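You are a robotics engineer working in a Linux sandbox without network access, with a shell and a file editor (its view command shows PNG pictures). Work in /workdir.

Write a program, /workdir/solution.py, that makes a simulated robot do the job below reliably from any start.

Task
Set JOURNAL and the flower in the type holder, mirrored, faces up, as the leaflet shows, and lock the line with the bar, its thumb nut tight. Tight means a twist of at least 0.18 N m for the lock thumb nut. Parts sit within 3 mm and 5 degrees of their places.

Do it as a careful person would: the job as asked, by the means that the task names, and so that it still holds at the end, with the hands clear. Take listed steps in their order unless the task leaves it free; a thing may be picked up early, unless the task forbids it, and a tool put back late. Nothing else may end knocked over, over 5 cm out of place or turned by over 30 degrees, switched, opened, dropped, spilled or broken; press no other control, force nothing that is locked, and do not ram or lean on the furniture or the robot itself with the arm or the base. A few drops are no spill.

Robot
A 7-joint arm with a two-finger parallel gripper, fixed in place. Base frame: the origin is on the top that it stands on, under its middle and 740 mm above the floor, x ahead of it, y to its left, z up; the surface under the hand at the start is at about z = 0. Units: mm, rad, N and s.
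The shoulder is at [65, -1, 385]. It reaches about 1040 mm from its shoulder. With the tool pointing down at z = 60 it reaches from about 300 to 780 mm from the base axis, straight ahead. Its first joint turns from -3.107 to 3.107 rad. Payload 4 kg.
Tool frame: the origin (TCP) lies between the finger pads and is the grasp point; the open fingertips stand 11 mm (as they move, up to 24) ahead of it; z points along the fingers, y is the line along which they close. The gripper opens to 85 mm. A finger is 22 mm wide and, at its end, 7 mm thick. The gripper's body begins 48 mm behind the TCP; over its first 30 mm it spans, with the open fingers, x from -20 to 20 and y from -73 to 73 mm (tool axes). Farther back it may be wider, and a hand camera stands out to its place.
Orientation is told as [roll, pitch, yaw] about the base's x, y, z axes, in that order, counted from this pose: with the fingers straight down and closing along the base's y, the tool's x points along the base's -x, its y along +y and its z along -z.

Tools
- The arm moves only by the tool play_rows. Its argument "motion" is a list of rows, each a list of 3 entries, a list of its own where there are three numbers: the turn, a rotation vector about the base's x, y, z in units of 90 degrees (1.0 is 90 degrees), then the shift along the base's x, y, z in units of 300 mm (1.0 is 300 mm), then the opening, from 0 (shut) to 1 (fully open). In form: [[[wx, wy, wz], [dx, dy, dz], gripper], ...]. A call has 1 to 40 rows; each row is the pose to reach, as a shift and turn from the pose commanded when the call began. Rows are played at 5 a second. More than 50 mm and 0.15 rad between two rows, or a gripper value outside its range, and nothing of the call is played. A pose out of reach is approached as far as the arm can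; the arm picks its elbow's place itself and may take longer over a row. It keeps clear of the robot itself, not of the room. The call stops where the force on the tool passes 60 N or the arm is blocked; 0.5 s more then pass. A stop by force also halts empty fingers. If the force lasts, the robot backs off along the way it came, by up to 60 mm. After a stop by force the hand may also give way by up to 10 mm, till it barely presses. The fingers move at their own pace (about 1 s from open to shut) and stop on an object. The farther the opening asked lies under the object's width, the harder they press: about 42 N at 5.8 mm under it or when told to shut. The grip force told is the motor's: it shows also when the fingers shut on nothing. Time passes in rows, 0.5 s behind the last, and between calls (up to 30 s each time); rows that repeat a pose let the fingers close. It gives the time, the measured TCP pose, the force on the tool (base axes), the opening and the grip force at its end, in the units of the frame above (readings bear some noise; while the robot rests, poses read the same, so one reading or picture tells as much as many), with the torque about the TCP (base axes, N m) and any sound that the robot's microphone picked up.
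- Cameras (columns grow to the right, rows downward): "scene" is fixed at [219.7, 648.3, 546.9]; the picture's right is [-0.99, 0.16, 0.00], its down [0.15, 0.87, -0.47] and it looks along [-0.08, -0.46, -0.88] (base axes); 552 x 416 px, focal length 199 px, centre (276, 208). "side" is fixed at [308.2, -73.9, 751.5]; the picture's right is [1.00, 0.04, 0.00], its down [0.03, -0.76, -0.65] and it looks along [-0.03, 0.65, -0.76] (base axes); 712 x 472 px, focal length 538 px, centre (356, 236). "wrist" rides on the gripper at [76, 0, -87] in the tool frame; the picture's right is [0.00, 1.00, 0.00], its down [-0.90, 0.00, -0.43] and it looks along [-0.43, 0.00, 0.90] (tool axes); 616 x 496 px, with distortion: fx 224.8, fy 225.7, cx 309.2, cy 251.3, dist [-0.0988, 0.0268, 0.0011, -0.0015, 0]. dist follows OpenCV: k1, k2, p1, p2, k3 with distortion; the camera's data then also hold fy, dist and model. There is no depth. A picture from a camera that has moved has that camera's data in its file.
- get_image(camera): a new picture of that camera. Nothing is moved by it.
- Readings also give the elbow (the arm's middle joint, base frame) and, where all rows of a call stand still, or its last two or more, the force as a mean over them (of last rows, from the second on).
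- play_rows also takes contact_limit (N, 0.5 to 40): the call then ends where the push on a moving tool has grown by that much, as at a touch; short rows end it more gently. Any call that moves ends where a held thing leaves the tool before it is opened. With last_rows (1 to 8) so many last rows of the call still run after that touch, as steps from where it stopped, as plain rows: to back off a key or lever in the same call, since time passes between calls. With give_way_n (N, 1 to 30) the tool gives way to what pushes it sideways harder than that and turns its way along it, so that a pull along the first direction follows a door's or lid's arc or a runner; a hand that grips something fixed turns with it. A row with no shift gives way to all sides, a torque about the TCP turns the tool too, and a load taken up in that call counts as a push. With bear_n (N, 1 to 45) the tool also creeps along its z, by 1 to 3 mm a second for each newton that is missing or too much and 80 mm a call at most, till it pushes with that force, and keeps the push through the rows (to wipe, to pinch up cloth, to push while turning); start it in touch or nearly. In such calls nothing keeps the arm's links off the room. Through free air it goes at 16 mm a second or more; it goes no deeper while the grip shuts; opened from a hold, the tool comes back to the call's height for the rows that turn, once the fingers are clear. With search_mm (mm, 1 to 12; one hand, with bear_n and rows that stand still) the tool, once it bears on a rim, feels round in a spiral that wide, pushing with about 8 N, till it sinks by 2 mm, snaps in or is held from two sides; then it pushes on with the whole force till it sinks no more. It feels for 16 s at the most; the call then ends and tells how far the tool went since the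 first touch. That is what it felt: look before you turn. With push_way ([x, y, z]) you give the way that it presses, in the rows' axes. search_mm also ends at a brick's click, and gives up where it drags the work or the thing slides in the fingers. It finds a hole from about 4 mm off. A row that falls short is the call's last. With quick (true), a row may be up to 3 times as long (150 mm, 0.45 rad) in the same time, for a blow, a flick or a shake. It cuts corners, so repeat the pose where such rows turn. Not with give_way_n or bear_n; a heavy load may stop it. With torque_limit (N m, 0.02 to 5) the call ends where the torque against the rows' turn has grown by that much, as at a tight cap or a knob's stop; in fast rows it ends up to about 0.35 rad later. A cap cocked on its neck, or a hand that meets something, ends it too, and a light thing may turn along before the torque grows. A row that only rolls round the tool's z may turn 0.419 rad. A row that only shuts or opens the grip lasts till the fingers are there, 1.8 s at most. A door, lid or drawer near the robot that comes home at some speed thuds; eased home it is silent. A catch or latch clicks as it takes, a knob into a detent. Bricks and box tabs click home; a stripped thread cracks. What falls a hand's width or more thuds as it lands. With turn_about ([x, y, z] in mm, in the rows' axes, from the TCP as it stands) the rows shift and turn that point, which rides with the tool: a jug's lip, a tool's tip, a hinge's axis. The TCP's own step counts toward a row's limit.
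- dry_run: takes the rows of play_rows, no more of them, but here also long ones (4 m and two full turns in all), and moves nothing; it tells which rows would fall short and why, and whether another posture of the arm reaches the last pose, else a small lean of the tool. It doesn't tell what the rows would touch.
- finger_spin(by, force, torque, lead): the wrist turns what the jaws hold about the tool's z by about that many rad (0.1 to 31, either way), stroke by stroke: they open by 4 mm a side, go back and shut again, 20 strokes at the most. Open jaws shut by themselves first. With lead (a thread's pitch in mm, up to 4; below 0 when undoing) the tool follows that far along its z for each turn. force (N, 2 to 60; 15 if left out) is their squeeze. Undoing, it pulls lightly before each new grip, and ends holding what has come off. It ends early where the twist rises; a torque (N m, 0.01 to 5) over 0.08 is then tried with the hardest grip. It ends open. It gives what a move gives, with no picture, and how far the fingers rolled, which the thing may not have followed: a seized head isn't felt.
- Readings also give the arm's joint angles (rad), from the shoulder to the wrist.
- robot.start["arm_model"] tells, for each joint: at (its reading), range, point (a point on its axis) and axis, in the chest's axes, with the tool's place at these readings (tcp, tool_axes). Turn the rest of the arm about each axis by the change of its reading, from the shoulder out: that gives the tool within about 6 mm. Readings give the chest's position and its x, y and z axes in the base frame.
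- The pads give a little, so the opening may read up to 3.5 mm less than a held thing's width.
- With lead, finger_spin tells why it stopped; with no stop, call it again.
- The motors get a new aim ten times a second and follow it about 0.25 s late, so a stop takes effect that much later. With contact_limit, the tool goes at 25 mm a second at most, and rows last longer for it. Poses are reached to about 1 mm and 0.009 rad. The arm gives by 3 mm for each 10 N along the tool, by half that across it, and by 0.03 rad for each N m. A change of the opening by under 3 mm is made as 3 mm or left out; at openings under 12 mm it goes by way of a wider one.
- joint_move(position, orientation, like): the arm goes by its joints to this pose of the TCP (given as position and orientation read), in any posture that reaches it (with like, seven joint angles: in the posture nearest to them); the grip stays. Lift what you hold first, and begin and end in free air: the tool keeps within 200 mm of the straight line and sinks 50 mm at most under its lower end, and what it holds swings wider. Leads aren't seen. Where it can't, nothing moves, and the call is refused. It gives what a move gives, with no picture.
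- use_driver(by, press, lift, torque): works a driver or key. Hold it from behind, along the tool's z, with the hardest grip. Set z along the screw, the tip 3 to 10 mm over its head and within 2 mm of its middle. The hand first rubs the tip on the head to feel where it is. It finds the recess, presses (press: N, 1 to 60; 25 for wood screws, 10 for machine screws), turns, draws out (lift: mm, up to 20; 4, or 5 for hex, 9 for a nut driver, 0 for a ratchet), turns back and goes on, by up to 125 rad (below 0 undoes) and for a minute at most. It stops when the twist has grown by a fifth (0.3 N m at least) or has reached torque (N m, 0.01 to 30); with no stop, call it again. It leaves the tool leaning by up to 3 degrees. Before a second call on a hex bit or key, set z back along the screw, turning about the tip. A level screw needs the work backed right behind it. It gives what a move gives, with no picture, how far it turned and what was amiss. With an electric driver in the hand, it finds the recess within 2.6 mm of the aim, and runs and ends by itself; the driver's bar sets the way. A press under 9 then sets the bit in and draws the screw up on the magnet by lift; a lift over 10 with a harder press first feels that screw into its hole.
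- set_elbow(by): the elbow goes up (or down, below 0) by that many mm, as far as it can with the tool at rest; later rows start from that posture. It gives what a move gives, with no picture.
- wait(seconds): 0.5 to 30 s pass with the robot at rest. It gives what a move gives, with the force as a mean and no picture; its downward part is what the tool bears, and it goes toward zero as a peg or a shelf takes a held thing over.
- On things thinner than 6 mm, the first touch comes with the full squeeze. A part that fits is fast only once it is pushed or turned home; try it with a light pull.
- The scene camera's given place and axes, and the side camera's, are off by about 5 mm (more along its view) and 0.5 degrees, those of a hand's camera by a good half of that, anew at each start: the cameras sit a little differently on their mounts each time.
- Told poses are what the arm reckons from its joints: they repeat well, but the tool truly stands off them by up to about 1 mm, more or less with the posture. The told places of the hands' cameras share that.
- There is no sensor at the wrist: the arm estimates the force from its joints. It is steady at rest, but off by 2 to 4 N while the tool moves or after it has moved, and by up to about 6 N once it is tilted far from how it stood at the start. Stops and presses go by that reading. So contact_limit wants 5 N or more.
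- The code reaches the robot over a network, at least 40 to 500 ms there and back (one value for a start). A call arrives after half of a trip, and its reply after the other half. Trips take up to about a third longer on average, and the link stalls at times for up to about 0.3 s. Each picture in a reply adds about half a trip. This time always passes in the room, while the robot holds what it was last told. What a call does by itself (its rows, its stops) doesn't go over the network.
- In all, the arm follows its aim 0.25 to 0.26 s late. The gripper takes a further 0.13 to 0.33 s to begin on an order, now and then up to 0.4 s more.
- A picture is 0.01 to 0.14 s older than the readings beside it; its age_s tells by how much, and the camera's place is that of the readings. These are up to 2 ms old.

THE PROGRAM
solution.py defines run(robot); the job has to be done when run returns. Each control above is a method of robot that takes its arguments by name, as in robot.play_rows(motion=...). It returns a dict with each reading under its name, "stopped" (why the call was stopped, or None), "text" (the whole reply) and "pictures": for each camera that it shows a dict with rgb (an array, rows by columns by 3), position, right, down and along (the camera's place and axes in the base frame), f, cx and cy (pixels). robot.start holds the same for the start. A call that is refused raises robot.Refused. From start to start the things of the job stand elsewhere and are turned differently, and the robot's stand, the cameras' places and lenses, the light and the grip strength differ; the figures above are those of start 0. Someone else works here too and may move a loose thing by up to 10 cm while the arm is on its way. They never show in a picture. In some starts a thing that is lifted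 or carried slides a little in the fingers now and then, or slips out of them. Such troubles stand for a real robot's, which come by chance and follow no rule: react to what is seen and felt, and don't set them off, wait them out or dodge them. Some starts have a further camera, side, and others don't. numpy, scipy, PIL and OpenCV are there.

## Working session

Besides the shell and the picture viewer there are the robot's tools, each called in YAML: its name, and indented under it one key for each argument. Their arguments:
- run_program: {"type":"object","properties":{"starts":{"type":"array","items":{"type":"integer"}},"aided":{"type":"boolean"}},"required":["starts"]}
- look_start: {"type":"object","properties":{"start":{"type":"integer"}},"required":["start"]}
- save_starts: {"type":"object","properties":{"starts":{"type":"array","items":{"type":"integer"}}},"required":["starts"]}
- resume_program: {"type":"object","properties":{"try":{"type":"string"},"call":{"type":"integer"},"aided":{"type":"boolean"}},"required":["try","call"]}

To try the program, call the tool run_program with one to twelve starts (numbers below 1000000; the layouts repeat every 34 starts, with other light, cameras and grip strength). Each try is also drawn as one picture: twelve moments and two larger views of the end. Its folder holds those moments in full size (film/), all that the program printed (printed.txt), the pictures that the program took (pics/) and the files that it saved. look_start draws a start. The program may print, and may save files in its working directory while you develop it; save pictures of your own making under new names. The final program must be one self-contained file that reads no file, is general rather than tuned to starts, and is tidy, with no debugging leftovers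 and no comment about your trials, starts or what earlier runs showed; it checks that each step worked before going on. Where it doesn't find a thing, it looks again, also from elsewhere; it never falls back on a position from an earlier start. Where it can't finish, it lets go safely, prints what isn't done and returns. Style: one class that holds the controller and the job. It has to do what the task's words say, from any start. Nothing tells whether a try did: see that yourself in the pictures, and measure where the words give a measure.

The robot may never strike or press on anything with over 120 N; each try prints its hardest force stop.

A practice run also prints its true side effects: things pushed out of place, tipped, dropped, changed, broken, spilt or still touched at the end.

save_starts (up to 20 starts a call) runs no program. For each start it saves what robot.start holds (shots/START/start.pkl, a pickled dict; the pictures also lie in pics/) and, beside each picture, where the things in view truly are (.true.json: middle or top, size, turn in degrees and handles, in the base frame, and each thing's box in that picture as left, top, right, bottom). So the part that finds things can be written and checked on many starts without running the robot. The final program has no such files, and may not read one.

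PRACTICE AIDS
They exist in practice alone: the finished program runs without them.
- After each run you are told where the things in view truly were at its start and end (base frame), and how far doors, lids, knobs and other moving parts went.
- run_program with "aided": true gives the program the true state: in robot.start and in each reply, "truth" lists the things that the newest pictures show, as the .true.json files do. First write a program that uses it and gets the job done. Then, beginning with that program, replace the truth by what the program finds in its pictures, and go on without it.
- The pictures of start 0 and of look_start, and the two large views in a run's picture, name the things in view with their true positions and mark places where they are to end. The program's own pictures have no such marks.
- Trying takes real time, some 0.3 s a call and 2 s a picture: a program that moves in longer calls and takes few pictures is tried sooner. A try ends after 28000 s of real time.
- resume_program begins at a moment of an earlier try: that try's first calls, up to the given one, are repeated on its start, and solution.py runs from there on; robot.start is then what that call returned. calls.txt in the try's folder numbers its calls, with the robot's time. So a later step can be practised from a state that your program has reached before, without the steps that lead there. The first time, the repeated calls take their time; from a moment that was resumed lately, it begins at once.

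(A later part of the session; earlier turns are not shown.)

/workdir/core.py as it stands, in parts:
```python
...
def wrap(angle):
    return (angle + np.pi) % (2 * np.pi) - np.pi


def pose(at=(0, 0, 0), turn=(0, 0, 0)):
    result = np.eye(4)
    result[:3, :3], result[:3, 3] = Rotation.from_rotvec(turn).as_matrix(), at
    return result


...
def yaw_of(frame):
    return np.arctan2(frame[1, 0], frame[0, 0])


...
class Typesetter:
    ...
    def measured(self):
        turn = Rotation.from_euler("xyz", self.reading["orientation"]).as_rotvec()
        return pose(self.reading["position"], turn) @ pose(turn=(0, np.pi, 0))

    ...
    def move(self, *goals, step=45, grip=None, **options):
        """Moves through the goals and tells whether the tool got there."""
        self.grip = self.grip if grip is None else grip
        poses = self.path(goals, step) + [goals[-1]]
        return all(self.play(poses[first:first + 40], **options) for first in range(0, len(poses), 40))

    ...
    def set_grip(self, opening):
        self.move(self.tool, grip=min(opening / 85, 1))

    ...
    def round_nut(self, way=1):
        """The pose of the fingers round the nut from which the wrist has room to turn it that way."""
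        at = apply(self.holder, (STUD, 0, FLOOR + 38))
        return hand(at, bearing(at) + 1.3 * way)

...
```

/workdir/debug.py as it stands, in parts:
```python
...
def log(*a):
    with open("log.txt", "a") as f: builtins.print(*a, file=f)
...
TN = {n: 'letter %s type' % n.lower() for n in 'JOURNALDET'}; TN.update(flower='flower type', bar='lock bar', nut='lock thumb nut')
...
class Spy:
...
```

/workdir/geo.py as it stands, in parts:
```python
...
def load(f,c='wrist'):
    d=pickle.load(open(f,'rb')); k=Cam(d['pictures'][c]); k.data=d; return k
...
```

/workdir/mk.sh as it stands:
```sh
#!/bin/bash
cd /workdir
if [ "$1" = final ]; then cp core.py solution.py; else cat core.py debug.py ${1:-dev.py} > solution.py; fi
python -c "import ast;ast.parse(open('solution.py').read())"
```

```bash
cd /workdir && grep -n "finger_spin\|NUT_IS\|LOWER" runs/027_start141/log.txt | cut -c1-330 | head -80; echo; grep -n "finger_spin" runs/027_start130/log.txt | cut -c1-330 | tail -8
```

```text
71:   LOWER -20.4
88:   LOWER -4.9
89:73 118s finger_spin spin<set_nut [424.2, 206.2, 81.1]  F [1.8, -0.4, -1.5] o 37.6 0.0 j 0.2 -0.4 0.4 j7 -0.9 ['fingers rolled: 2.601', 'strokes: 2']
92:76 133s finger_spin spin<set_nut [425.4, 206.1, 78.4]  F [-0.3, 0.5, -1.4] o 37.6 0.1 j 0.2 -0.4 0.4 j7 -0.9 ['fingers rolled: 2.601', 'strokes: 2']
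95:79 148s finger_spin spin<set_nut [425.5, 206.0, 77.2]  F [0.2, -0.1, -0.6] o 37.6 0.1 j 0.2 -0.4 0.4 j7 -0.9 ['fingers rolled: 2.601', 'strokes: 2']
98:82 163s finger_spin spin<set_nut [425.2, 206.2, 77.7]  F [0.4, 0.1, 0.1] o 37.6 0.0 j 0.2 -0.4 0.4 j7 -0.9 ['fingers rolled: 2.601', 'strokes: 2']
101:85 178s finger_spin spin<set_nut [425.1, 206.3, 77.4]  F [0.0, 1.9, -1.6] o 37.6 0.0 j 0.2 -0.4 0.4 j7 -0.9 ['fingers rolled: 2.601', 'strokes: 2']
104:88 193s finger_spin spin<set_nut [425.5, 205.6, 77.8]  F [2.1, 1.0, -1.9] o 37.6 0.1 j 0.2 -0.4 0.4 j7 -0.9 ['fingers rolled: 2.601', 'strokes: 2']
107:91 208s finger_spin spin<set_nut [425.4, 205.9, 77.9]  F [1.0, 0.9, -0.8] o 37.6 0.2 j 0.2 -0.4 0.4 j7 -0.9 ['fingers rolled: 2.601', 'strokes: 2']
110:94 223s finger_spin spin<set_nut [425.6, 205.8, 77.5]  F [0.6, 0.0, -1.0] o 37.6 0.0 j 0.2 -0.4 0.4 j7 -0.9 ['fingers rolled: 2.601', 'strokes: 2']
113:97 238s finger_spin spin<set_nut [425.4, 206.1, 77.1]  F [0.6, -0.7, -1.7] o 37.6 0.1 j 0.2 -0.4 0.4 j7 -0.9 ['fingers rolled: 2.601', 'strokes: 2']
116:100 253s finger_spin spin<set_nut [425.3, 206.0, 77.6]  F [0.5, 3.1, 0.3] o 37.6 0.0 j 0.2 -0.4 0.4 j7 -0.9 ['fingers rolled: 2.601', 'strokes: 2']
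119:103 267s finger_spin spin<set_nut [425.3, 206.4, 77.9]  F [1.0, 1.8, 0.4] o 37.6 0.1 j 0.2 -0.4 0.4 j7 -0.9 ['fingers rolled: 2.601', 'strokes: 2']
122:106 282s finger_spin spin<set_nut [425.3, 206.4, 77.6]  F [0.9, 0.9, 0.1] o 37.6 0.0 j 0.2 -0.4 0.4 j7 -0.9 ['fingers rolled: 2.601', 'strokes: 2']
125:109 297s finger_spin spin<set_nut [425.2, 206.2, 77.2]  F [0.4, 0.8, -1.3] o 37.6 0.1 j 0.2 -0.4 0.4 j7 -0.9 ['fingers rolled: 2.601', 'strokes: 2']
128:112 312s finger_spin spin<set_nut [425.0, 206.3, 77.5]  F [0.7, -0.5, -1.0] o 37.6 0.0 j 0.2 -0.4 0.4 j7 -0.9 ['fingers rolled: 2.601', 'strokes: 2']
131:115 345s finger_spin spin<set_nut [425.1, 205.7, 78.2]  F [0.5, 0.7, 0.5] o 36.8 0.1 j -0.0 0.0 0.4 j7 -0.2 ['fingers rolled: 2.601', 'strokes: 4']
134:118 359s finger_spin spin<set_nut [425.4, 205.9, 77.6]  F [0.0, 0.3, -0.7] o 38.0 0.0 j 0.2 -0.4 0.4 j7 -0.9 ['fingers rolled: 2.601', 'strokes: 2']
137:121 376s finger_spin spin<set_nut [424.8, 206.4, 77.5]  F [0.9, 0.5, -0.9] o 38.0 0.0 j 0.2 -0.4 0.4 j7 -0.9 ['fingers rolled: 2.601', 'strokes: 2']
140:124 391s finger_spin spin<set_nut [424.9, 206.3, 77.9]  F [1.4, -0.4, -0.7] o 38.0 0.0 j 0.2 -0.4 0.4 j7 -0.9 ['fingers rolled: 2.601', 'strokes: 2']
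143:127 432s finger_spin spin<set_nut [425.4, 205.7, 77.2]  F [1.4, 0.4, 0.8] o 38.0 0.1 j 0.2 -0.4 0.4 j7 -0.9 ['fingers rolled: 2.496', 'strokes: 6', 'stopped: it turns too hard, or the strokes slip, at about 0.23 N m']
147:131 464s finger_spin spin<set_nut [425.0, 206.9, 78.4]  F [1.8, -0.3, -0.9] o 38.0 0.1 j -0.3 0.6 0.5 j7 0.7 ['fingers rolled: -2.601', 'strokes: 3']
150:134 482s finger_spin spin<set_nut [424.7, 206.4, 78.5]  F [1.4, -0.3, -2.0] o 37.6 0.1 j -0.3 0.6 0.4 j7 0.7 ['fingers rolled: -2.601', 'strokes: 2']
153:137 500s finger_spin spin<set_nut [425.3, 205.8, 78.6]  F [1.0, 1.2, -0.8] o 37.6 0.0 j -0.3 0.6 0.5 j7 0.7 ['fingers rolled: -2.601', 'strokes: 2']
157:141 519s finger_spin spin<set_nut [425.0, 206.1, 77.8]  F [1.2, 0.1, -0.2] o 37.6 0.0 j 0.2 -0.4 0.4 j7 -0.9 ['fingers rolled: 2.601', 'strokes: 2']
160:144 536s finger_spin spin<set_nut [424.6, 206.5, 77.5]  F [1.6, 0.5, -1.4] o 37.2 0.1 j 0.2 -0.4 0.4 j7 -0.9 ['fingers rolled: 2.601', 'strokes: 2']
163:147 552s finger_spin spin<set_nut [425.0, 206.1, 77.6]  F [1.6, -0.3, -1.6] o 38.0 0.0 j 0.2 -0.4 0.4 j7 -0.9 ['fingers rolled: 2.601', 'strokes: 2']
166:150 587s finger_spin spin<set_nut [425.1, 205.9, 77.5]  F [1.0, -0.7, 0.5] o 38.0 0.1 j 0.2 -0.4 0.4 j7 -0.9 ['fingers rolled: 2.601', 'strokes: 5']
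169:153 602s finger_spin spin<set_nut [424.9, 206.0, 77.7]  F [1.4, 0.1, -1.0] o 38.0 0.1 j 0.2 -0.4 0.4 j7 -0.9 ['fingers rolled: 2.601', 'strokes: 2']
172:156 618s finger_spin spin<set_nut [424.9, 205.9, 77.8]  F [0.4, -0.1, -1.6] o 38.0 0.0 j 0.2 -0.4 0.4 j7 -0.9 ['fingers rolled: 2.601', 'strokes: 2']
175:159 635s finger_spin spin<set_nut [424.5, 206.5, 77.6]  F [1.1, -0.5, -1.5] o 38.0 0.0 j 0.2 -0.4 0.4 j7 -0.9 ['fingers rolled: 2.601', 'strokes: 2']
178:162 650s finger_spin spin<set_nut [424.4, 206.5, 77.1]  F [0.0, -1.0, 0.4] o 38.0 0.0 j 0.2 -0.4 0.4 j7 -0.9 ['fingers rolled: 2.601', 'strokes: 2']
181:165 666s finger_spin spin<set_nut [425.1, 206.4, 78.1]  F [2.2, 0.2, -0.4] o 38.0 0.1 j 0.2 -0.4 0.4 j7 -0.9 ['fingers rolled: 2.601', 'strokes: 2']
184:168 681s finger_spin spin<set_nut [425.3, 206.4, 77.7]  F [2.1, 0.4, -0.3] o 38.0 0.1 j 0.2 -0.4 0.4 j7 -0.9 ['fingers rolled: 2.601', 'strokes: 2']
187:171 696s finger_spin spin<set_nut [425.1, 206.7, 77.5]  F [0.7, -0.8, -0.3] o 38.0 0.0 j 0.2 -0.4 0.4 j7 -0.9 ['fingers rolled: 2.601', 'strokes: 2']
190:174 712s finger_spin spin<set_nut [425.1, 205.7, 77.4]  F [0.6, 0.3, -1.5] o 37.6 0.1 j 0.2 -0.4 0.4 j7 -0.9 ['fingers rolled: 2.601', 'strokes: 2']
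193:177 728s finger_spin spin<set_nut [425.6, 205.5, 77.6]  F [2.6, 0.7, -1.2] o 37.6 0.1 j 0.2 -0.4 0.4 j7 -0.9 ['fingers rolled: 2.601', 'strokes: 2']
196:180 752s finger_spin spin<set_nut [424.9, 205.1, 77.4]  F [2.6, -1.1, -0.5] o 37.6 0.1 j 0.1 -0.2 0.4 j7 -0.6 ['fingers rolled: 2.601', 'strokes: 3']
199:183 766s finger_spin spin<set_nut [424.9, 206.5, 77.2]  F [1.7, 0.0, -1.2] o 37.6 0.0 j 0.2 -0.4 0.4 j7 -0.9 ['fingers rolled: 2.601', 'strokes: 2']
202:186 781s finger_spin spin<set_nut [425.3, 206.3, 77.5]  F [1.9, -0.3, -0.3] o 37.6 0.0 j 0.2 -0.4 0.4 j7 -0.9 ['fingers rolled: 2.601', 'strokes: 2']
205:189 797s finger_spin spin<set_nut [426.6, 206.2, 78.0]  F [2.8, 0.7, 1.0] o 37.6 0.2 j 0.2 -0.4 0.4 j7 -0.9 ['fingers rolled: 2.601', 'strokes: 2']
208:192 812s finger_spin spin<set_nut [424.0, 206.4, 77.7]  F [1.9, 0.2, 2.8] o 37.6 0.1 j 0.2 -0.4 0.4 j7 -0.9 ['fingers rolled: 2.601', 'strokes: 2']
211:195 829s finger_spin spin<set_nut [424.9, 206.4, 77.6]  F [1.4, 1.2, 1.2] o 37.6 0.1 j 0.2 -0.4 0.4 j7 -0.9 ['fingers rolled: 2.601', 'strokes: 2']
214:198 845s finger_spin spin<set_nut [425.0, 206.6, 77.3]  F [2.1, -0.9, -2.2] o 37.6 0.0 j 0.2 -0.4 0.4 j7 -0.9 ['fingers rolled: 2.601', 'strokes: 2']
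217:201 862s finger_spin spin<set_nut [425.2, 206.5, 77.7]  F [2.6, -0.8, -0.9] o 37.6 0.1 j 0.2 -0.4 0.4 j7 -0.9 ['fingers rolled: 2.601', 'strokes: 2']
220:204 879s finger_spin spin<set_nut [425.6, 205.7, 77.5]  F [1.5, -0.4, 0.6] o 37.6 0.1 j 0.2 -0.4 0.4 j7 -0.9 ['fingers rolled: 2.601', 'strokes: 2']
223:207 895s finger_spin spin<set_nut [425.9, 205.7, 77.8]  F [0.6, -1.1, -1.2] o 37.6 0.1 j 0.2 -0.4 0.4 j7 -0.9 ['fingers rolled: 2.601', 'strokes: 2']
226:210 911s finger_spin spin<set_nut [424.2, 206.1, 77.5]  F [0.0, 0.7, -1.1] o 37.6 0.0 j 0.2 -0.4 0.4 j7 -0.9 ['fingers rolled: 2.601', 'strokes: 2']
229:213 945s finger_spin spin<set_nut [424.8, 206.2, 77.5]  F [2.5, -0.1, -0.9] o 37.6 0.0 j 0.2 -0.4 0.4 j7 -0.9 ['fingers rolled: 2.601', 'strokes: 5']
232:216 961s finger_spin spin<set_nut [424.7, 206.2, 77.5]  F [0.7, -0.2, -0.6] o 37.6 0.1 j 0.2 -0.4 0.4 j7 -0.9 ['fingers rolled: 2.601', 'strokes: 2']
235:219 978s finger_spin spin<set_nut [423.9, 206.3, 77.8]  F [-0.1, 0.4, -1.7] o 37.6 0.1 j 0.2 -0.4 0.4 j7 -0.9 ['fingers rolled: 2.601', 'strokes: 2']
238:222 994s finger_spin spin<set_nut [425.3, 205.9, 78.0]  F [1.5, -1.6, -1.0] o 37.6 0.0 j 0.2 -0.4 0.4 j7 -0.9 ['fingers rolled: 2.601', 'strokes: 2']
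241:225 1011s finger_spin spin<set_nut [425.2, 206.2, 77.5]  F [1.5, -1.0, -1.0] o 37.6 0.1 j 0.2 -0.4 0.4 j7 -0.9 ['fingers rolled: 2.601', 'strokes: 2']
244:228 1028s finger_spin spin<set_nut [425.3, 206.1, 77.1]  F [1.3, 0.1, -0.5] o 37.6 0.1 j 0.2 -0.4 0.4 j7 -0.9 ['fingers rolled: 2.601', 'strokes: 2']
247:231 1046s finger_spin spin<set_nut [425.3, 205.8, 77.6]  F [1.0, 1.2, -0.1] o 37.6 0.0 j 0.2 -0.4 0.4 j7 -0.9 ['fingers rolled: 2.601', 'strokes: 2']
250:234 1067s finger_spin spin<set_nut [425.3, 206.1, 77.7]  F [1.8, -0.1, -1.4] o 37.2 0.0 j -0.3 0.5 0.4 j7 0.6 ['fingers rolled: 0.908', 'strokes: 2', 'stopped: the twist at the wrist rose to the torque asked for']
258:   NUT_IS_DOWN True

125:113 243s finger_spin spin<set_nut [374.8, 255.7, 77.9]  F [-0.6, 0.3, 0.5] o 37.2 0.1 j 0.2 -0.4 0.4 j7 -0.9 ['fingers rolled: 2.601', 'strokes: 2']
128:116 258s finger_spin spin<set_nut [374.7, 255.5, 77.6]  F [-1.1, 1.8, 0.8] o 37.2 0.1 j 0.2 -0.4 0.4 j7 -0.9 ['fingers rolled: 2.601', 'strokes: 2']
131:119 272s finger_spin spin<set_nut [374.8, 255.6, 77.0]  F [-1.3, 1.1, 0.7] o 37.2 0.0 j 0.2 -0.4 0.4 j7 -0.9 ['fingers rolled: 2.601', 'strokes: 2']
134:122 287s finger_spin spin<set_nut [374.5, 255.9, 77.6]  F [0.2, 1.6, 1.0] o 37.6 0.2 j 0.2 -0.4 0.4 j7 -0.9 ['fingers rolled: 2.601', 'strokes: 2']
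137:125 302s finger_spin spin<set_nut [374.3, 256.1, 77.4]  F [-0.2, 1.4, 0.0] o 37.6 0.2 j 0.2 -0.4 0.4 j7 -0.9 ['fingers rolled: 2.601', 'strokes: 2']
140:128 317s finger_spin spin<set_nut [374.8, 255.7, 77.8]  F [0.6, 1.3, 0.9] o 37.6 0.0 j 0.2 -0.4 0.4 j7 -0.9 ['fingers rolled: 2.601', 'strokes: 2']
143:131 351s finger_spin spin<set_nut [374.5, 256.7, 78.0]  F [0.0, 0.1, 1.3] o 37.2 0.1 j -0.2 0.4 0.4 j7 0.3 ['fingers rolled: 2.601', 'strokes: 4']
146:134 380s finger_spin spin<set_nut [374.2, 256.2, 77.0]  F [-1.4, -0.8, 0.5] o 37.6 0.1 j -0.1 0.2 0.3 j7 -0.1 ['fingers rolled: 1.03', 'strokes: 4', 'stopped: the twist at the wrist rose to the torque asked for']
```

```bash
cd /workdir && sed -n 66,92p runs/027_start141/log.txt | cut -c1-260; sed -n 70,76p runs/027_start141/calls.txt | cut -c1-200; grep -n "set_grip<pick" runs/024_*/log.txt | awk '{print $1, $(NF-9), $(NF-8), $(NF-7)}' | awk '$2>22' | head -30
```

```text
56 pic 17 gauge<onto_stud
   GAUGE bar [0.88] (-59.9 -0.5 68.2|-0.3 t0.1) held [-10.13   0.    28.8 ] TRUE (-61.0 -1.1 68.0|-0.1 t0.0) tilt 180 top 78.0 dev [1.13 0.6  0.13]
57 83s  onto_stud<set_bar [423.2, 206.0, 93.2] e[ 0.1 -0.1 -0. ] F [-0.6, 0.4, -1.5] o 16.8 23.0 j -0.6 1.0 0.6 j7 1.7 
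58 86s  feel<lower [423.6, 206.2, 67.8] e[0.5 0.1 2.6] F [3.0, 0.4, -0.8] o 16.8 22.9 j -0.6 1.1 0.5 j7 1.6 ["stopped in row 11: the force on the tool changed by as much as was asked; the commanded pose now lies on the row's line, as far along as the tool got"
59 87s  lower<onto_stud [423.6, 206.2, 67.8] e[ 0.5  0.1 -0.2] F [2.6, 0.6, -1.0] o 16.8 22.7 j -0.6 1.1 0.5 j7 1.6 
   LOWER -20.4
60 89s  set_grip<let_go [423.3, 206.2, 67.6] e[ 0.2  0.1 -0.4] F [0.8, 0.7, -0.9] o 26.8 0.1 j -0.6 1.1 0.5 j7 1.6 
61 90s  let_go<set_bar [421.4, 206.1, 143.1] e[-0.5 -0.   0.1] F [0.5, -0.9, -1.0] o 26.8 0.0 j -0.7 0.9 0.7 j7 1.8 
===== nut
   PLAN nut (0.0 0.0 26.6|60.0 t0.0) fits
63 95s  travel [413.4, 252.7, 101.7] e[0.3 0.2 0.1] F [1.0, -0.1, 0.0] o 40.8 0.1 j -0.2 0.3 0.5 j7 0.2 
64 pic 18 sight
   SIGHT nut True [0.93] (-68.4 67.4 0.0|-0.1 t0.0) TRUE (-67.9 66.9 0.0|-16.1 t0.0) tilt 0
65 98s  feel<pick [426.3, 273.4, 66.7] e[-0.2 -0.1  0.1] F [1.2, -1.3, -0.9] o 40.8 0.0 j -0.2 0.3 0.5 j7 0.1 
66 100s  feel<pick [426.5, 273.6, 26.9] e[0.  0.1 0.3] F [0.3, -0.9, -0.8] o 40.8 0.1 j -0.1 0.3 0.4 j7 0.1 
67 102s  set_grip<pick [426.5, 273.4, 26.9] e[ 0.  -0.1  0.3] F [0.4, -1.0, -0.7] o 24.0 23.2 j -0.1 0.3 0.4 j7 0.1 
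68 105s  carry<onto_stud [425.2, 206.5, 94.7] e[0.4 0.4 0.1] F [1.1, 0.0, -0.2] o 24.0 23.0 j -0.4 0.6 0.5 j7 0.8 
69 pic 19 gauge<onto_stud
   GAUGE nut [0.96] (-69.8 0.6 68.1|104.0 t0.3) held [ 0.3   0.   26.61] TRUE (-71.0 0.9 68.0|27.9 t0.0) tilt 0 dev [ 1.21 -0.32  0.09]
70 106s  onto_stud<set_nut [424.9, 206.1, 91.8] e[0.  0.3 0.2] F [1.8, 0.5, -0.5] o 24.0 22.6 j -0.4 0.6 0.5 j7 0.8 
71 108s  feel<lower [425.3, 205.8, 81.7] e[ 0.4 -0.   7.1] F [1.5, -0.2, -1.0] o 24.0 22.9 j -0.3 0.6 0.5 j7 0.8 ["stopped in row 6: the force on the tool changed by as much as was asked; the commanded pose now lies on the row's line, as far along as the tool 
72 109s  lower<onto_stud [425.3, 205.6, 81.7] e[ 0.4 -0.2 -0.2] F [3.6, 2.9, -0.8] o 24.0 22.8 j -0.3 0.6 0.5 j7 0.8 
   LOWER -4.9
73 118s finger_spin spin<set_nut [424.2, 206.2, 81.1]  F [1.8, -0.4, -1.5] o 37.6 0.0 j 0.2 -0.4 0.4 j7 -0.9 ['fingers rolled: 2.601', 'strokes: 2']
74 119s  set_grip<spin [424.2, 206.2, 81.2] e[0.  0.  0.1] F [1.7, -0.3, -1.6] o 37.6 0.1 j 0.2 -0.4 0.4 j7 -0.9 
75 124s  spin<set_nut [425.2, 206.2, 78.7] e[0.4 0.1 0.7] F [2.2, -0.4, -0.3] o 37.6 0.0 j -0.3 0.6 0.4 j7 0.7 
76 133s finger_spin spin<set_nut [425.4, 206.1, 78.4]  F [-0.3, 0.5, -1.4] o 37.6 0.1 j 0.2 -0.4 0.4 j7 -0.9 ['fingers rolled: 2.601', 'strokes: 2']
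70 106.4 s play_rows
71 108.4 s play_rows
72 109.4 s play_rows
73 117.9 s finger_spin
74 119.0 s play_rows
75 123.8 s play_rows
76 132.9 s finger_spin
runs/024_start130/log.txt:156:124 3.0] o 16.8
```

```bash
cd /workdir && grep -h "set_grip<pick" runs/02[0-7]_*/log.txt | sed 's/.* o \([0-9.]*\) \([0-9.]*\) .*/\1 \2/' | awk '$1>22{print $2}' | sort -n | tr '\n' ' '; python - <<'E'
import pickle,numpy as np
d=pickle.load(open('/workdir/runs/027_start141/v019.pkl','rb'))
print(repr(d['holder'].round(5).tolist()))
E
cat > dev.py <<'E'
def run(robot):
    s = Spy(robot); j = s.job = Typesetter(s)
    j.holder = pickle.load(open('/workdir/runs/027_start141/v019.pkl','rb'))['holder'] if False else HOLD
    j.grip = 38/85
    j.move(j.round_nut(1))
    for rep in range(2):
        j.move(j.round_nut(1))
        j.set_grip(0); j.move(j.tool)
        log('T0', j.reading['torque'])
        base = j.tool
        for k in range(1, 13):
            j.move(base @ pose(turn=(0, 0, 0.06 * k)))
            log('T', k, j.reading['torque'], round(wrap(yaw_of(j.measured()) - yaw_of(base)), 3))
        j.set_grip(38); log('Topen', j.reading['torque'])
    j.move(j.round_nut(1))
    for k in range(4):
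        j.reading = s.finger_spin(by=2.6, force=60, torque=0.3, lead=1.25); j.tool = j.measured(); log(j.reading['torque'])
        j.set_grip(38); j.move(j.round_nut(1))
    for k in range(3):
        j.reading = s.finger_spin(by=2.6, force=60, torque=0.21, lead=1.25); j.tool = j.measured(); log(j.reading['torque'])
        j.set_grip(38); j.move(j.round_nut(1))
E
python - <<'E'
import pickle,numpy as np
d=pickle.load(open('/workdir/runs/027_start141/v019.pkl','rb'))
s=open('/workdir/dev.py').read()
open('/workdir/dev.py','w').write('HOLD=np.array(%r)\n'%d['holder'].tolist()+s.replace("pickle.load(open('/workdir/runs/027_start141/v019.pkl','rb'))['holder'] if False else ",""))
E
./mk.sh
```

```text
0.0 0.0 0.0 0.0 0.0 0.0 0.0 0.0 0.1 0.1 0.1 0.1 0.1 0.1 0.1 0.1 0.2 19.8 20.8 20.8 20.9 21.3 21.9 22.0 22.6 22.8 23.2 26.0 26.7 27.7 28.4 29.4 29.9 30.3 30.4 30.5 30.6 30.7 30.7 30.8 31.4 31.4 33.2 33.6 33.7 33.7 33.7 33.7 33.8 33.8 33.9 33.9 33.9 33.9 33.9 33.9 34.0 34.0 34.2 34.6 34.8 35.4 35.5 35.6 35.7 35.8 35.8 35.8 35.8 35.8 35.9 35.9 36.0 36.0 36.0 36.0 36.1 36.1 36.4 36.5 37.4 37.5 37.6 38.3 38.3 38.5 38.5 38.8 38.9 39.0 39.6 39.6 39.6 39.8 39.9 39.9 40.0 40.1 40.4 41.0 42.2 42.2 42.7 43.1 43.5 [[1.0, -0.00104, 0.0, 494.98452], [0.00104, 1.0, 0.0, 206.19869], [0.0, 0.0, 1.0, -0.04716], [0.0, 0.0, 0.0, 1.0]]
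```

resume_program:
  try: "027_start141"
  call: 114
  aided: true

```text
start 141: the program ran to its end; ended at 493 s after 55 calls; force stops 0; side effects: none; picture: runs/028_start141/film.png
truly, at the start (base frame, mm): letter j type middle [853.0, 188.0, 17.0], turned -29.0 degrees; letter o type middle [789.0, 169.0, 17.0], turned -29.0 degrees; letter u type middle [726.0, 149.0, 17.0], turned -29.0 degrees; letter r type middle [830.0, 146.0, 17.0], turned -29.0 degrees; letter n type middle [749.0, 191.0, 17.0], turned -29.0 degrees; letter a type middle [732.0, 255.0, 17.0], turned -29.0 degrees; letter l type middle [709.0, 213.0, 17.0], turned -29.0 degrees; flower type middle [766.0, 127.0, 17.0], turned -29.0 degrees; lock bar middle [239.0, 218.0, 5.0], turned -116.0 degrees; lock thumb nut middle [427.0, 273.0, 6.0], turned -16.0 degrees; letter t type middle [686.0, 171.0, 17.0], turned -29.0 degrees
truly, at the end (base frame, mm): letter j type middle [853.0, 188.0, 17.0], turned -29.0 degrees; letter o type middle [789.0, 169.0, 17.0], turned -29.0 degrees; letter u type middle [726.0, 149.0, 17.0], turned -29.0 degrees; letter r type middle [830.0, 146.0, 17.0], turned -29.0 degrees; letter n type middle [749.0, 191.0, 17.0], turned -29.0 degrees; letter a type middle [732.0, 255.0, 17.0], turned -29.0 degrees; letter l type middle [709.0, 213.0, 17.0], turned -29.0 degrees; flower type middle [766.0, 127.0, 17.0], turned -29.0 degrees; lock bar middle [434.0, 206.0, 44.0], turned 0.0 degrees; lock thumb nut middle [425.0, 206.0, 55.0], turned 9.0 degrees; letter t type middle [686.0, 171.0, 17.0], turned -29.0 degrees; leaflet middle [541.0, 474.0, 133.0], turned -14.0 degrees; type case middle [769.0, 180.0, 6.0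], turned -29.0 degrees; letter d type middle [772.0, 233.0, 17.0], turned -29.0 degrees; foil proof board middle [140.0, 436.0, 2.0], turned 6.0 degrees; letter e type middle [813.0, 211.0, 17.0], turned -29.0 degrees
```

```bash
cd /workdir && cut -c1-250 runs/028_start141/log.txt | grep -v "set_grip\|  run " | head -120; grep -h "finger_spin" runs/02[04]_*/log.txt | grep -c "rose to"
```

```text
1 319s  _run_code<_run_module_as_main [424.9, 205.8, 78.4] e[ 0.1 -0.3  0.4] F [2.0, 1.5, -1.1] o 37.6 0.0 j -0.3 0.6 0.5 j7 0.8 
2 320s  _run_code<_run_module_as_main [424.9, 205.8, 78.4] e[ 0.1 -0.3  0.4] F [2.1, 1.5, -1.1] o 37.6 0.1 j -0.3 0.6 0.5 j7 0.8 
4 323s  _run_code<_run_module_as_main [425.1, 206.0, 78.4] e[ 0.3 -0.1  0.4] F [3.1, 0.7, -1.1] o 24.4 22.8 j -0.3 0.6 0.5 j7 0.8 
T0 [-0.25, 0.13, 0.02]
5 324s  _run_code<_run_module_as_main [425.1, 206.1, 78.3] e[ 0.3 -0.   0.3] F [1.9, 0.5, 0.1] o 24.4 22.8 j -0.3 0.6 0.5 j7 0.7 
T 1 [-0.25, 0.04, -0.05] -0.061
6 325s  _run_code<_run_module_as_main [425.2, 206.1, 78.3] e[ 0.4 -0.   0.3] F [-1.4, 0.2, -0.1] o 24.4 23.2 j -0.3 0.6 0.5 j7 0.7 
T 2 [-0.04, -0.48, 0.02] -0.118
7 326s  _run_code<_run_module_as_main [425.2, 206.1, 78.3] e[ 0.4 -0.   0.3] F [1.6, 0.2, -0.5] o 24.4 22.8 j -0.3 0.5 0.5 j7 0.6 
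T 3 [-0.2, 0.16, 0.11] -0.179
8 327s  _run_code<_run_module_as_main [425.2, 206.1, 78.3] e[ 0.4 -0.   0.3] F [1.5, -1.0, 0.8] o 24.4 23.2 j -0.3 0.5 0.4 j7 0.6 
T 4 [0.0, 0.26, 0.05] -0.237
9 328s  _run_code<_run_module_as_main [425.2, 206.1, 78.3] e[ 0.4 -0.   0.3] F [2.1, -1.2, 0.3] o 24.4 23.1 j -0.3 0.5 0.4 j7 0.6 
T 5 [0.01, 0.25, -0.01] -0.3
10 329s  _run_code<_run_module_as_main [425.2, 206.1, 78.3] e[ 0.4 -0.   0.3] F [1.8, 1.8, -0.6] o 24.4 23.2 j -0.3 0.5 0.4 j7 0.5 
T 6 [-0.55, 0.1, 0.29] -0.363
11 330s  _run_code<_run_module_as_main [425.2, 206.1, 78.3] e[ 0.4 -0.   0.3] F [1.5, -1.1, 0.3] o 24.4 23.2 j -0.3 0.4 0.4 j7 0.5 
T 7 [0.07, 0.25, 0.11] -0.424
12 331s  _run_code<_run_module_as_main [425.2, 206.1, 78.3] e[ 0.4 -0.   0.3] F [0.0, 0.4, 1.2] o 24.4 23.0 j -0.2 0.4 0.4 j7 0.4 
T 8 [-0.4, -0.07, -0.02] -0.478
13 332s  _run_code<_run_module_as_main [425.1, 206.1, 78.3] e[ 0.3 -0.   0.3] F [1.8, 1.0, 0.7] o 24.4 23.2 j -0.2 0.4 0.4 j7 0.4 
T 9 [-0.22, 0.21, 0.15] -0.54
14 334s  _run_code<_run_module_as_main [425.1, 206.1, 78.3] e[ 0.3 -0.   0.3] F [2.5, 1.2, -2.1] o 24.4 23.0 j -0.2 0.4 0.4 j7 0.4 
T 10 [-0.47, 0.23, -0.01] -0.6
15 335s  _run_code<_run_module_as_main [425.1, 206.1, 78.3] e[ 0.3 -0.   0.3] F [2.2, 2.2, -0.8] o 24.4 22.9 j -0.2 0.4 0.4 j7 0.3 
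T 11 [-0.46, 0.23, 0.11] -0.663
16 336s  _run_code<_run_module_as_main [425.1, 206.1, 78.2] e[ 0.3 -0.   0.2] F [0.6, 0.8, -0.4] o 24.4 22.6 j -0.2 0.3 0.4 j7 0.3 
T 12 [-0.34, -0.08, 0.11] -0.718
Topen [-0.3, -0.04, 0.11]
18 340s  _run_code<_run_module_as_main [425.2, 206.1, 77.2] e[ 0.4 -0.  -0.8] F [1.8, 0.3, -1.3] o 38.4 0.1 j -0.3 0.6 0.5 j7 0.7 
20 342s  _run_code<_run_module_as_main [425.1, 205.8, 78.3] e[ 0.3 -0.3  0.3] F [-0.1, -0.7, -0.5] o 24.8 23.2 j -0.3 0.6 0.5 j7 0.7 
T0 [-0.25, -0.17, -0.06]
21 343s  _run_code<_run_module_as_main [425.1, 205.9, 78.3] e[ 0.3 -0.2  0.3] F [0.9, -2.2, 2.1] o 24.8 22.6 j -0.3 0.6 0.5 j7 0.7 
T 1 [-0.11, -0.04, 0.05] -0.057
22 344s  _run_code<_run_module_as_main [425.2, 205.8, 78.2] e[ 0.4 -0.3  0.2] F [3.7, -1.3, 2.8] o 24.8 23.1 j -0.3 0.6 0.5 j7 0.7 
T 2 [-0.45, 0.13, 0.06] -0.122
23 345s  _run_code<_run_module_as_main [425.1, 205.9, 78.2] e[ 0.3 -0.2  0.2] F [2.1, -1.6, 0.9] o 24.8 22.8 j -0.3 0.5 0.5 j7 0.6 
T 3 [-0.27, 0.06, 0.05] -0.183
24 346s  _run_code<_run_module_as_main [425.1, 205.9, 78.2] e[ 0.3 -0.2  0.2] F [1.1, -0.2, 0.7] o 24.8 23.0 j -0.3 0.5 0.4 j7 0.6 
T 4 [-0.34, 0.02, 0.15] -0.24
25 348s  _run_code<_run_module_as_main [425.1, 206.1, 78.2] e[ 0.3 -0.   0.2] F [2.4, 0.4, 3.7] o 24.8 22.5 j -0.3 0.5 0.4 j7 0.5 
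T 5 [-0.27, 0.08, 0.09] -0.301
26 349s  _run_code<_run_module_as_main [425.4, 206.8, 78.4] e[0.6 0.7 0.4] F [0.5, 0.8, 2.8] o 24.4 22.7 j -0.3 0.5 0.4 j7 0.5 
T 6 [-0.29, -0.07, -0.03] -0.357
27 350s  _run_code<_run_module_as_main [425.4, 206.9, 78.4] e[0.6 0.8 0.4] F [1.8, 1.5, 0.6] o 24.4 22.8 j -0.3 0.5 0.4 j7 0.5 
T 7 [-0.48, 0.07, 0.05] -0.418
28 351s  _run_code<_run_module_as_main [425.5, 206.9, 78.4] e[0.7 0.8 0.4] F [1.9, 0.3, 0.1] o 24.4 22.6 j -0.2 0.4 0.4 j7 0.4 
T 8 [-0.4, 0.19, 0.09] -0.481
29 352s  _run_code<_run_module_as_main [425.5, 206.9, 78.4] e[0.7 0.8 0.4] F [1.5, 0.3, -0.8] o 24.4 22.5 j -0.2 0.4 0.4 j7 0.4 
T 9 [-0.38, 0.06, -0.06] -0.537
30 353s  _run_code<_run_module_as_main [425.6, 206.8, 78.4] e[0.8 0.7 0.4] F [0.0, -0.7, 0.1] o 24.0 22.3 j -0.2 0.4 0.4 j7 0.4 
T 10 [-0.09, -0.15, 0.02] -0.596
31 354s  _run_code<_run_module_as_main [425.6, 206.8, 78.4] e[0.8 0.7 0.4] F [0.0, 0.5, -0.1] o 24.0 22.7 j -0.2 0.4 0.4 j7 0.3 
T 11 [-0.25, -0.06, 0.14] -0.656
32 355s  _run_code<_run_module_as_main [425.7, 206.9, 78.4] e[0.9 0.8 0.4] F [1.6, 1.8, 0.1] o 24.4 22.4 j -0.2 0.3 0.4 j7 0.3 
T 12 [-0.46, 0.12, 0.08] -0.722
Topen [-0.19, 0.04, 0.0]
34 359s  _run_code<_run_module_as_main [425.8, 205.9, 77.7] e[ 1.  -0.2 -0.3] F [0.3, 0.9, -0.9] o 38.4 0.0 j -0.3 0.6 0.5 j7 0.7 
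35 369s finger_spin _run_code<_run_module_as_main [426.0, 205.6, 77.3]  F [0.8, 0.3, -1.4] o 38.0 0.1 j 0.2 -0.4 0.4 j7 -0.9 ['fingers rolled: 2.601', 'strokes: 2']
[-0.23, -0.03, -0.08]
37 375s  _run_code<_run_module_as_main [425.1, 206.2, 77.8] e[ 0.3  0.1 -0.2] F [2.8, 0.8, -1.1] o 38.0 0.0 j -0.3 0.6 0.5 j7 0.7 
38 385s finger_spin _run_code<_run_module_as_main [425.5, 206.0, 77.4]  F [2.2, 0.7, -0.7] o 38.0 0.1 j 0.2 -0.4 0.4 j7 -0.9 ['fingers rolled: 2.601', 'strokes: 2']
[-0.16, 0.29, -0.07]
40 391s  _run_code<_run_module_as_main [425.1, 206.6, 77.9] e[ 0.3  0.5 -0.1] F [0.0, 0.1, 0.5] o 38.0 0.1 j -0.3 0.6 0.5 j7 0.7 
41 420s finger_spin _run_code<_run_module_as_main [424.8, 206.1, 77.6]  F [0.8, 0.6, -0.6] o 37.6 0.1 j 0.1 -0.2 0.4 j7 -0.5 ['fingers rolled: 2.007', 'strokes: 4', 'stopped: the twist at the wrist rose to the torque asked for']
[-0.21, -0.08, 0.03]
43 425s  _run_code<_run_module_as_main [424.6, 205.9, 77.7] e[-0.2 -0.2 -0.3] F [-0.4, 0.8, -0.1] o 37.6 0.0 j -0.3 0.6 0.5 j7 0.8 
44 437s finger_spin _run_code<_run_module_as_main [425.6, 206.1, 77.8]  F [-0.8, 1.8, -0.2] o 38.0 0.0 j 0.2 -0.4 0.4 j7 -0.9 ['fingers rolled: 2.601', 'strokes: 2']
[-0.32, -0.22, 0.06]
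46 442s  _run_code<_run_module_as_main [425.3, 205.7, 77.8] e[ 0.5 -0.4 -0.2] F [1.4, 1.0, -0.9] o 38.0 0.0 j -0.3 0.6 0.5 j7 0.7 
47 457s finger_spin _run_code<_run_module_as_main [425.2, 205.5, 77.3]  F [0.1, 0.7, -2.8] o 37.6 0.0 j -0.3 0.5 0.4 j7 0.5 ['fingers rolled: 0.314', 'strokes: 2', 'stopped: the twist at the wrist rose to the torque asked for']
[-0.08, -0.11, 0.01]
49 460s  _run_code<_run_module_as_main [425.2, 206.0, 77.6] e[ 0.4 -0.1 -0.4] F [1.8, 1.6, -0.1] o 37.6 0.2 j -0.3 0.6 0.5 j7 0.7 
50 474s finger_spin _run_code<_run_module_as_main [425.3, 206.8, 78.0]  F [-0.2, 0.1, 0.1] o 37.6 0.1 j -0.2 0.5 0.4 j7 0.5 ['fingers rolled: 0.367', 'strokes: 2', 'stopped: the twist at the wrist rose to the torque asked for']
[-0.1, -0.1, 0.05]
52 477s  _run_code<_run_module_as_main [424.7, 205.5, 77.8] e[-0.1 -0.6 -0.2] F [1.0, 1.2, -2.1] o 37.6 0.1 j -0.3 0.6 0.5 j7 0.7 
53 491s finger_spin _run_code<_run_module_as_main [425.2, 205.4, 77.6]  F [2.8, -0.3, -0.1] o 37.6 0.1 j -0.3 0.5 0.4 j7 0.5 ['fingers rolled: 0.384', 'strokes: 2', 'stopped: the twist at the wrist rose to the torque asked for']
[-0.25, 0.29, 0.01]
55 493s  _run_code<_run_module_as_main [425.1, 205.8, 78.1] e[ 0.3 -0.3  0.1] F [0.5, 1.6, -1.2] o 37.6 0.0 j -0.3 0.6 0.5 j7 0.7 
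22
```

```bash
cd /workdir && python - <<'E'
s=open('/workdir/dev.py').read().split('\n')[0]
open('/workdir/dev.py','w').write(s+'''
def run(robot):
    s = Spy(robot); j = s.job = Typesetter(s)
    j.holder = HOLD
    j.grip = 38/85
    def nut():
        r = robot.get_image(camera='wrist')
        return [t for t in r['truth'] if t['name'] == TN['nut']][0]
    def tq(n=6):
        return np.array([robot.wait(seconds=0.5)['torque'][2] for _ in range(n)])
    j.move(j.round_nut(1))
    log('N', nut()); log('TXT', robot.wait(seconds=2)['text'])
    for rep in range(5):
        j.move(j.round_nut(1))
        log('open', tq())
        j.set_grip(0); j.move(j.tool)
        log('T0', tq(), nut()['yaw'])
        base = j.tool
        for k in range(1, 6):
            j.move(base @ pose(turn=(0, 0, 0.4 * k)))
            t = nut()
            log('T', k, j.reading['torque'][2], tq(3), t['yaw'], t['centre'], t['foot_top_z'])
        j.set_grip(38)
''')
E
./mk.sh
```

```text
(no output)
```

resume_program:
  try: "027_start141"
  call: 114
  aided: true

```text
start 141: the program ran to its end; ended at 563 s after 213 calls; force stops 0; side effects: none; picture: runs/029_start141/film.png
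truly, at the start (base frame, mm): letter j type middle [853.0, 188.0, 17.0], turned -29.0 degrees; letter o type middle [789.0, 169.0, 17.0], turned -29.0 degrees; letter u type middle [726.0, 149.0, 17.0], turned -29.0 degrees; letter r type middle [830.0, 146.0, 17.0], turned -29.0 degrees; letter n type middle [749.0, 191.0, 17.0], turned -29.0 degrees; letter a type middle [732.0, 255.0, 17.0], turned -29.0 degrees; letter l type middle [709.0, 213.0, 17.0], turned -29.0 degrees; flower type middle [766.0, 127.0, 17.0], turned -29.0 degrees; lock bar middle [239.0, 218.0, 5.0], turned -116.0 degrees; lock thumb nut middle [427.0, 273.0, 6.0], turned -16.0 degrees; letter t type middle [686.0, 171.0, 17.0], turned -29.0 degrees
truly, at the end (base frame, mm): letter j type middle [853.0, 188.0, 17.0], turned -29.0 degrees; letter o type middle [789.0, 169.0, 17.0], turned -29.0 degrees; letter u type middle [726.0, 149.0, 17.0], turned -29.0 degrees; letter r type middle [830.0, 146.0, 17.0], turned -29.0 degrees; letter n type middle [749.0, 191.0, 17.0], turned -29.0 degrees; letter a type middle [732.0, 255.0, 17.0], turned -29.0 degrees; letter l type middle [709.0, 213.0, 17.0], turned -29.0 degrees; flower type middle [766.0, 127.0, 17.0], turned -29.0 degrees; lock bar middle [434.0, 206.0, 44.0], turned 0.0 degrees; lock thumb nut middle [425.0, 206.0, 55.0], turned 9.0 degrees; letter t type middle [686.0, 171.0, 17.0], turned -29.0 degrees; leaflet middle [541.0, 474.0, 133.0], turned -14.0 degrees; type case middle [769.0, 180.0, 6.0], turned -29.0 degrees; letter d type middle [772.0, 233.0, 17.0], turned -29.0 degrees; foil proof board middle [140.0, 436.0, 2.0], turned 6.0 degrees; letter e type middle [813.0, 211.0, 17.0], turned -29.0 degrees
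```

```bash
cd /workdir && cut -c1-420 runs/029_start141/log.txt | grep -v "^[0-9]* [0-9]*s " | head -120
```

```text
N {'name': 'lock thumb nut', 'centre': [425.0, 206.0, 55.0], 'size': [25.0, 25.0, 12.0], 'yaw': 93.0, 'tilt': 0, 'foot_top_z': [49.0, 61.0]}
TXT time_s: 322.2
position: [424.9, 205.8, 78.4]
orientation: [-0.002, -0.001, -1.326]
wrist_force: [2.1, 1.5, -1.1]
mean force: [2.06, 1.51, -1.09]
torque: [-0.47, 0.41, -0.09]
opening: 37.6
gripper_force: 0.0
joint angles: [0.276, 0.838, -0.346, 1.948, 0.602, 0.461, 0.752]
elbow: [360.8, 79.0, 668.1]
chest position: [0.1, 0.1, 384.9]
chest axes: [[1.0, 0.0, 0.0], [0.0, 1.0, 0.0], [0.0, 0.0, 1.0]]
open [-0.08 -0.07 -0.11 -0.07 -0.09 -0.07]
T0 [0.02 0.04 0.03 0.04 0.04 0.02] 93.0
T 1 -0.07 [-0.01 -0.03 -0.03] 69.0 [425.0, 206.0, 55.0] [49.0, 61.0]
T 2 0.01 [-0.06 -0.05 -0.04] 46.0 [425.0, 206.0, 55.0] [49.0, 61.0]
T 3 -0.1 [-0.12 -0.08 -0.07] 23.0 [425.0, 206.0, 55.0] [49.0, 61.0]
T 4 0.17 [-0.04  0.17 -0.02] 13.0 [425.0, 206.0, 55.0] [49.0, 61.0]
T 5 0.13 [0.08 0.1  0.13] 12.0 [425.0, 206.0, 55.0] [49.0, 61.0]
open [0.05 0.05 0.06 0.06 0.05 0.05]
T0 [0.14 0.12 0.17 0.   0.02 0.17] 12.0
T 1 0.1 [ 0.09  0.01 -0.07] 12.0 [425.0, 206.0, 55.0] [49.0, 61.0]
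T 2 0.12 [ 0.05 -0.02  0.  ] 12.0 [425.0, 206.0, 55.0] [49.0, 61.0]
T 3 0.09 [-0.02  0.02  0.  ] 12.0 [425.0, 206.0, 55.0] [49.0, 61.0]
T 4 -0.01 [-0.04 -0.02 -0.11] 12.0 [425.0, 206.0, 55.0] [49.0, 61.0]
T 5 0.2 [0.17 0.04 0.02] 11.0 [425.0, 206.0, 55.0] [49.0, 61.0]
open [0.03 0.04 0.05 0.03 0.05 0.03]
T0 [ 0.14  0.01 -0.01 -0.06  0.    0.12] 11.0
T 1 0.11 [ 0.04  0.16 -0.01] 11.0 [425.0, 206.0, 55.0] [49.0, 61.0]
T 2 0.05 [ 0.   -0.08  0.04] 11.0 [425.0, 206.0, 55.0] [49.0, 61.0]
T 3 -0.13 [-0.13 -0.11 -0.09] 11.0 [425.0, 206.0, 55.0] [49.0, 61.0]
T 4 0.25 [0.08 0.19 0.25] 11.0 [425.0, 206.0, 55.0] [49.0, 61.0]
T 5 0.4 [0.28 0.26 0.22] 11.0 [425.0, 206.0, 55.0] [49.0, 61.0]
open [0.08 0.05 0.06 0.06 0.05 0.06]
T0 [0.07 0.11 0.19 0.19 0.14 0.02] 11.0
T 1 0.3 [0.16 0.17 0.16] 10.0 [425.0, 206.0, 55.0] [49.0, 61.0]
T 2 0.02 [0.16 0.11 0.04] 10.0 [425.0, 206.0, 55.0] [49.0, 61.0]
T 3 -0.17 [-0.03 -0.15 -0.05] 10.0 [425.0, 206.0, 55.0] [49.0, 61.0]
T 4 0.14 [ 0.09  0.13 -0.06] 10.0 [425.0, 206.0, 55.0] [49.0, 61.0]
T 5 0.04 [-0.04 -0.1  -0.06] 10.0 [425.0, 206.0, 55.0] [49.0, 61.0]
open [-0.07 -0.03 -0.05 -0.06 -0.06 -0.06]
T0 [ 0.01  0.02  0.    0.04 -0.06  0.  ] 10.0
T 1 0.18 [0.11 0.22 0.13] 10.0 [425.0, 206.0, 55.0] [49.0, 61.0]
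T 2 -0.16 [-0.22 -0.28 -0.11] 9.0 [425.0, 206.0, 55.0] [49.0, 61.0]
T 3 0.02 [ 0.03 -0.04 -0.11] 9.0 [425.0, 206.0, 55.0] [49.0, 61.0]
T 4 0.33 [0.26 0.36 0.36] 9.0 [425.0, 206.0, 55.0] [49.0, 61.0]
T 5 0.25 [0.12 0.12 0.11] 9.0 [425.0, 206.0, 55.0] [49.0, 61.0]
```

```bash
cd /workdir && for d in runs/02[0-7]_*; do f=$(grep -h "set_grip<pick" $d/log.txt | sed 's/.* o \([0-9.]*\) \([0-9.]*\) .*/\1 \2/' | awk '$1>22 && $2>5{print $2}' | tail -1); echo "$d $f $(grep -h finger_spin $d/log.txt | tail -1 | sed 's/^\([0-9]*\) .*\(fingers rolled.*\)/\1 \2/' | cut -c1-120)"; done
```

```text
runs/020_start111 20.9 255 fingers rolled: 0.838', 'strokes: 2', 'stopped: the twist at the wrist rose to the torque asked for']
runs/020_start112 35.4 220 fingers rolled: 6.51', 'strokes: 5', 'stopped: the twist at the wrist rose to the torque asked for']
runs/020_start113 39.8 231 fingers rolled: 3.892', 'strokes: 4', 'stopped: the twist at the wrist rose to the torque asked for']
runs/020_start114 39.0 206 fingers rolled: 0.035', 'strokes: 2', 'stopped: the twist at the wrist rose to the torque asked for']
runs/020_start115 31.4 241 fingers rolled: 0.192', 'strokes: 2', 'stopped: the twist at the wrist rose to the torque asked for']
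runs/020_start117 43.1 204 fingers rolled: 0.14', 'strokes: 2', 'stopped: the twist at the wrist rose to the torque asked for']
runs/020_start119 26.0 243 fingers rolled: 9.791', 'strokes: 6', 'stopped: the twist at the wrist rose to the torque asked for']
runs/020_start120 20.8 252 fingers rolled: 9.617', 'strokes: 8', 'stopped: the twist at the wrist rose to the torque asked for']
runs/020_start121 30.8 217 fingers rolled: 0.017', 'strokes: 2', 'stopped: the twist at the wrist rose to the torque asked for']
runs/020_start122 21.3 313 fingers rolled: 7.784', 'strokes: 7', 'stopped: the twist at the wrist rose to the torque asked for']
runs/020_start123 39.6 247 fingers rolled: 0.14', 'strokes: 2', 'stopped: the twist at the wrist rose to the torque asked for']
runs/020_start124 28.4 213 fingers rolled: 0.192', 'strokes: 2', 'stopped: the twist at the wrist rose to the torque asked for']
runs/021_start125 33.9 
runs/021_start126 42.7 780 fingers rolled: 0.192', 'strokes: 2', 'stopped: the twist at the wrist rose to the torque asked for']
runs/021_start127 40.1 504 fingers rolled: -4.538', 'strokes: 2', 'stopped: it has come off its thread and is still held']
runs/021_start129 41.0 508 fingers rolled: 0.367', 'strokes: 2', 'stopped: the twist at the wrist rose to the torque asked for']
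runs/022_start127 39.9 
runs/022_start8 33.7 
runs/023_start127  
runs/023_start8 33.9 186 fingers rolled: 0.541', 'strokes: 2', 'stopped: the twist at the wrist rose to the torque asked for']
runs/024_start130 30.7 260 fingers rolled: 1.169', 'strokes: 4', 'stopped: the twist at the wrist rose to the torque asked for']
runs/024_start131 26.7 219 fingers rolled: 0.192', 'strokes: 2', 'stopped: the twist at the wrist rose to the torque asked for']
runs/024_start132 34.8 195 fingers rolled: 0.017', 'strokes: 2', 'stopped: the twist at the wrist rose to the torque asked for']
runs/024_start133 35.8 
runs/024_start134 21.9 202 fingers rolled: 4.014', 'strokes: 4', 'stopped: the twist at the wrist rose to the torque asked for']
runs/024_start135 27.7 251 fingers rolled: 0.471', 'strokes: 2', 'stopped: the twist at the wrist rose to the torque asked for']
runs/024_start136 38.8 342 fingers rolled: 0.0', 'strokes: 6', 'stopped: the arm has no room for the strokes']
runs/024_start137 39.6 215 fingers rolled: 0.192', 'strokes: 2', 'stopped: the twist at the wrist rose to the torque asked for']
runs/024_start138 29.4 216 fingers rolled: 2.496', 'strokes: 3', 'stopped: the twist at the wrist rose to the torque asked for']
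runs/024_start139 43.5 225 fingers rolled: 0.192', 'strokes: 2', 'stopped: the twist at the wrist rose to the torque asked for']
runs/024_start140 22.0 214 fingers rolled: 4.433', 'strokes: 4', 'stopped: the twist at the wrist rose to the torque asked for']
runs/024_start141 22.6 220 fingers rolled: 6.458', 'strokes: 5', 'stopped: the twist at the wrist rose to the torque asked for']
runs/025_start130 30.7 118 fingers rolled: 0.035', 'strokes: 2', 'stopped: the twist at the wrist rose to the torque asked for']
runs/025_start133 35.8 90 fingers rolled: 12.2', 'strokes: 6', 'stopped: the twist at the wrist rose to the torque asked for']
runs/025_start136 37.5 
runs/025_start141 22.8 60 fingers rolled: 5.009', 'strokes: 4', 'stopped: the twist at the wrist rose to the torque asked for']
runs/026_start136 38.5 83 fingers rolled: 6.475', 'strokes: 4', 'stopped: the twist at the wrist rose to the torque asked for']
runs/027_start130 30.5 134 fingers rolled: 1.03', 'strokes: 4', 'stopped: the twist at the wrist rose to the torque asked for']
runs/027_start136 38.9 102 fingers rolled: 0.628', 'strokes: 2', 'stopped: the twist at the wrist rose to the torque asked for']
runs/027_start141 23.2 234 fingers rolled: 0.908', 'strokes: 2', 'stopped: the twist at the wrist rose to the torque asked for']
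```

```bash
cd /workdir && python - <<'E'
import pickle,glob
d=pickle.load(open(sorted(glob.glob('/workdir/runs/020_start117/v*.pkl'))[-1],'rb'))
open('/workdir/dev.py','w').write('HOLD=np.array(%r)\n'%d['holder'].tolist()+'''
def run(robot):
    s = Spy(robot); j = s.job = Typesetter(s)
    j.holder = HOLD
    j.grip = 38/85
    def nut():
        r = robot.get_image(camera='wrist')
        T = {t['name']: t for t in r['truth']}
        return T[TN['nut']]['yaw'], T.get('type holder', {}).get('yaw')
    j.set_grip(38)
    j.move(j.round_nut(1))
    log('N', nut())
    def roll(op, n, way=1):
        j.move(j.round_nut(way))
        j.set_grip(op); j.move(j.tool); f = j.reading['gripper_force']
        base = j.tool; tq = []
        for k in range(1, n + 1):
            j.move(base @ pose(turn=(0, 0, 0.4 * k * way)))
            tq.append(j.reading['torque'][2])
            if 'sound' in j.reading['text'] or 'crack' in j.reading['text']: log(j.reading['text'])
            log('T', op, f, k, j.reading['torque'][2], nut())
        j.set_grip(38)
    roll(0, 2, -1)
    roll(23.3, 5); roll(23.3, 5); roll(22, 5); roll(21, 5); roll(0, 5); roll(0, 5)
''')
E
./mk.sh; tail -5 runs/020_start117/calls.txt; grep -n finger_spin runs/020_start117/log.txt | cut -c1-200
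```

```text
209 536.1 s play_rows
210 538.0 s play_rows
211 539.1 s play_rows
212 540.5 s play_rows
213 541.8 s play_rows
258:198 387s finger_spin spin<set_nut [324.5, 256.2, 79.3]  F [-0.3, -0.6, -1.5] o 36.4 0.1 j 0.1 -0.2 0.3 j7 -0.6 ['fingers rolled: 12.601', 'strokes: 6']
260:200 450s finger_spin spin<set_nut [324.7, 256.1, 76.6]  F [-0.4, 0.0, -0.1] o 36.4 0.1 j 0.1 -0.2 0.3 j7 -0.6 ['fingers rolled: 12.601', 'strokes: 6']
262:202 512s finger_spin spin<set_nut [324.1, 256.4, 75.6]  F [0.1, -0.1, -0.9] o 37.2 0.0 j 0.1 -0.2 0.2 j7 -0.6 ['fingers rolled: 12.601', 'strokes: 6']
264:204 528s finger_spin spin<set_nut [325.2, 256.1, 77.8]  F [1.1, 0.4, -0.4] o 36.4 0.0 j 0.2 -0.4 0.3 j7 -0.8 ['fingers rolled: 0.14', 'strokes: 2', 'stopped: the twist at the wrist rose to the tor
```

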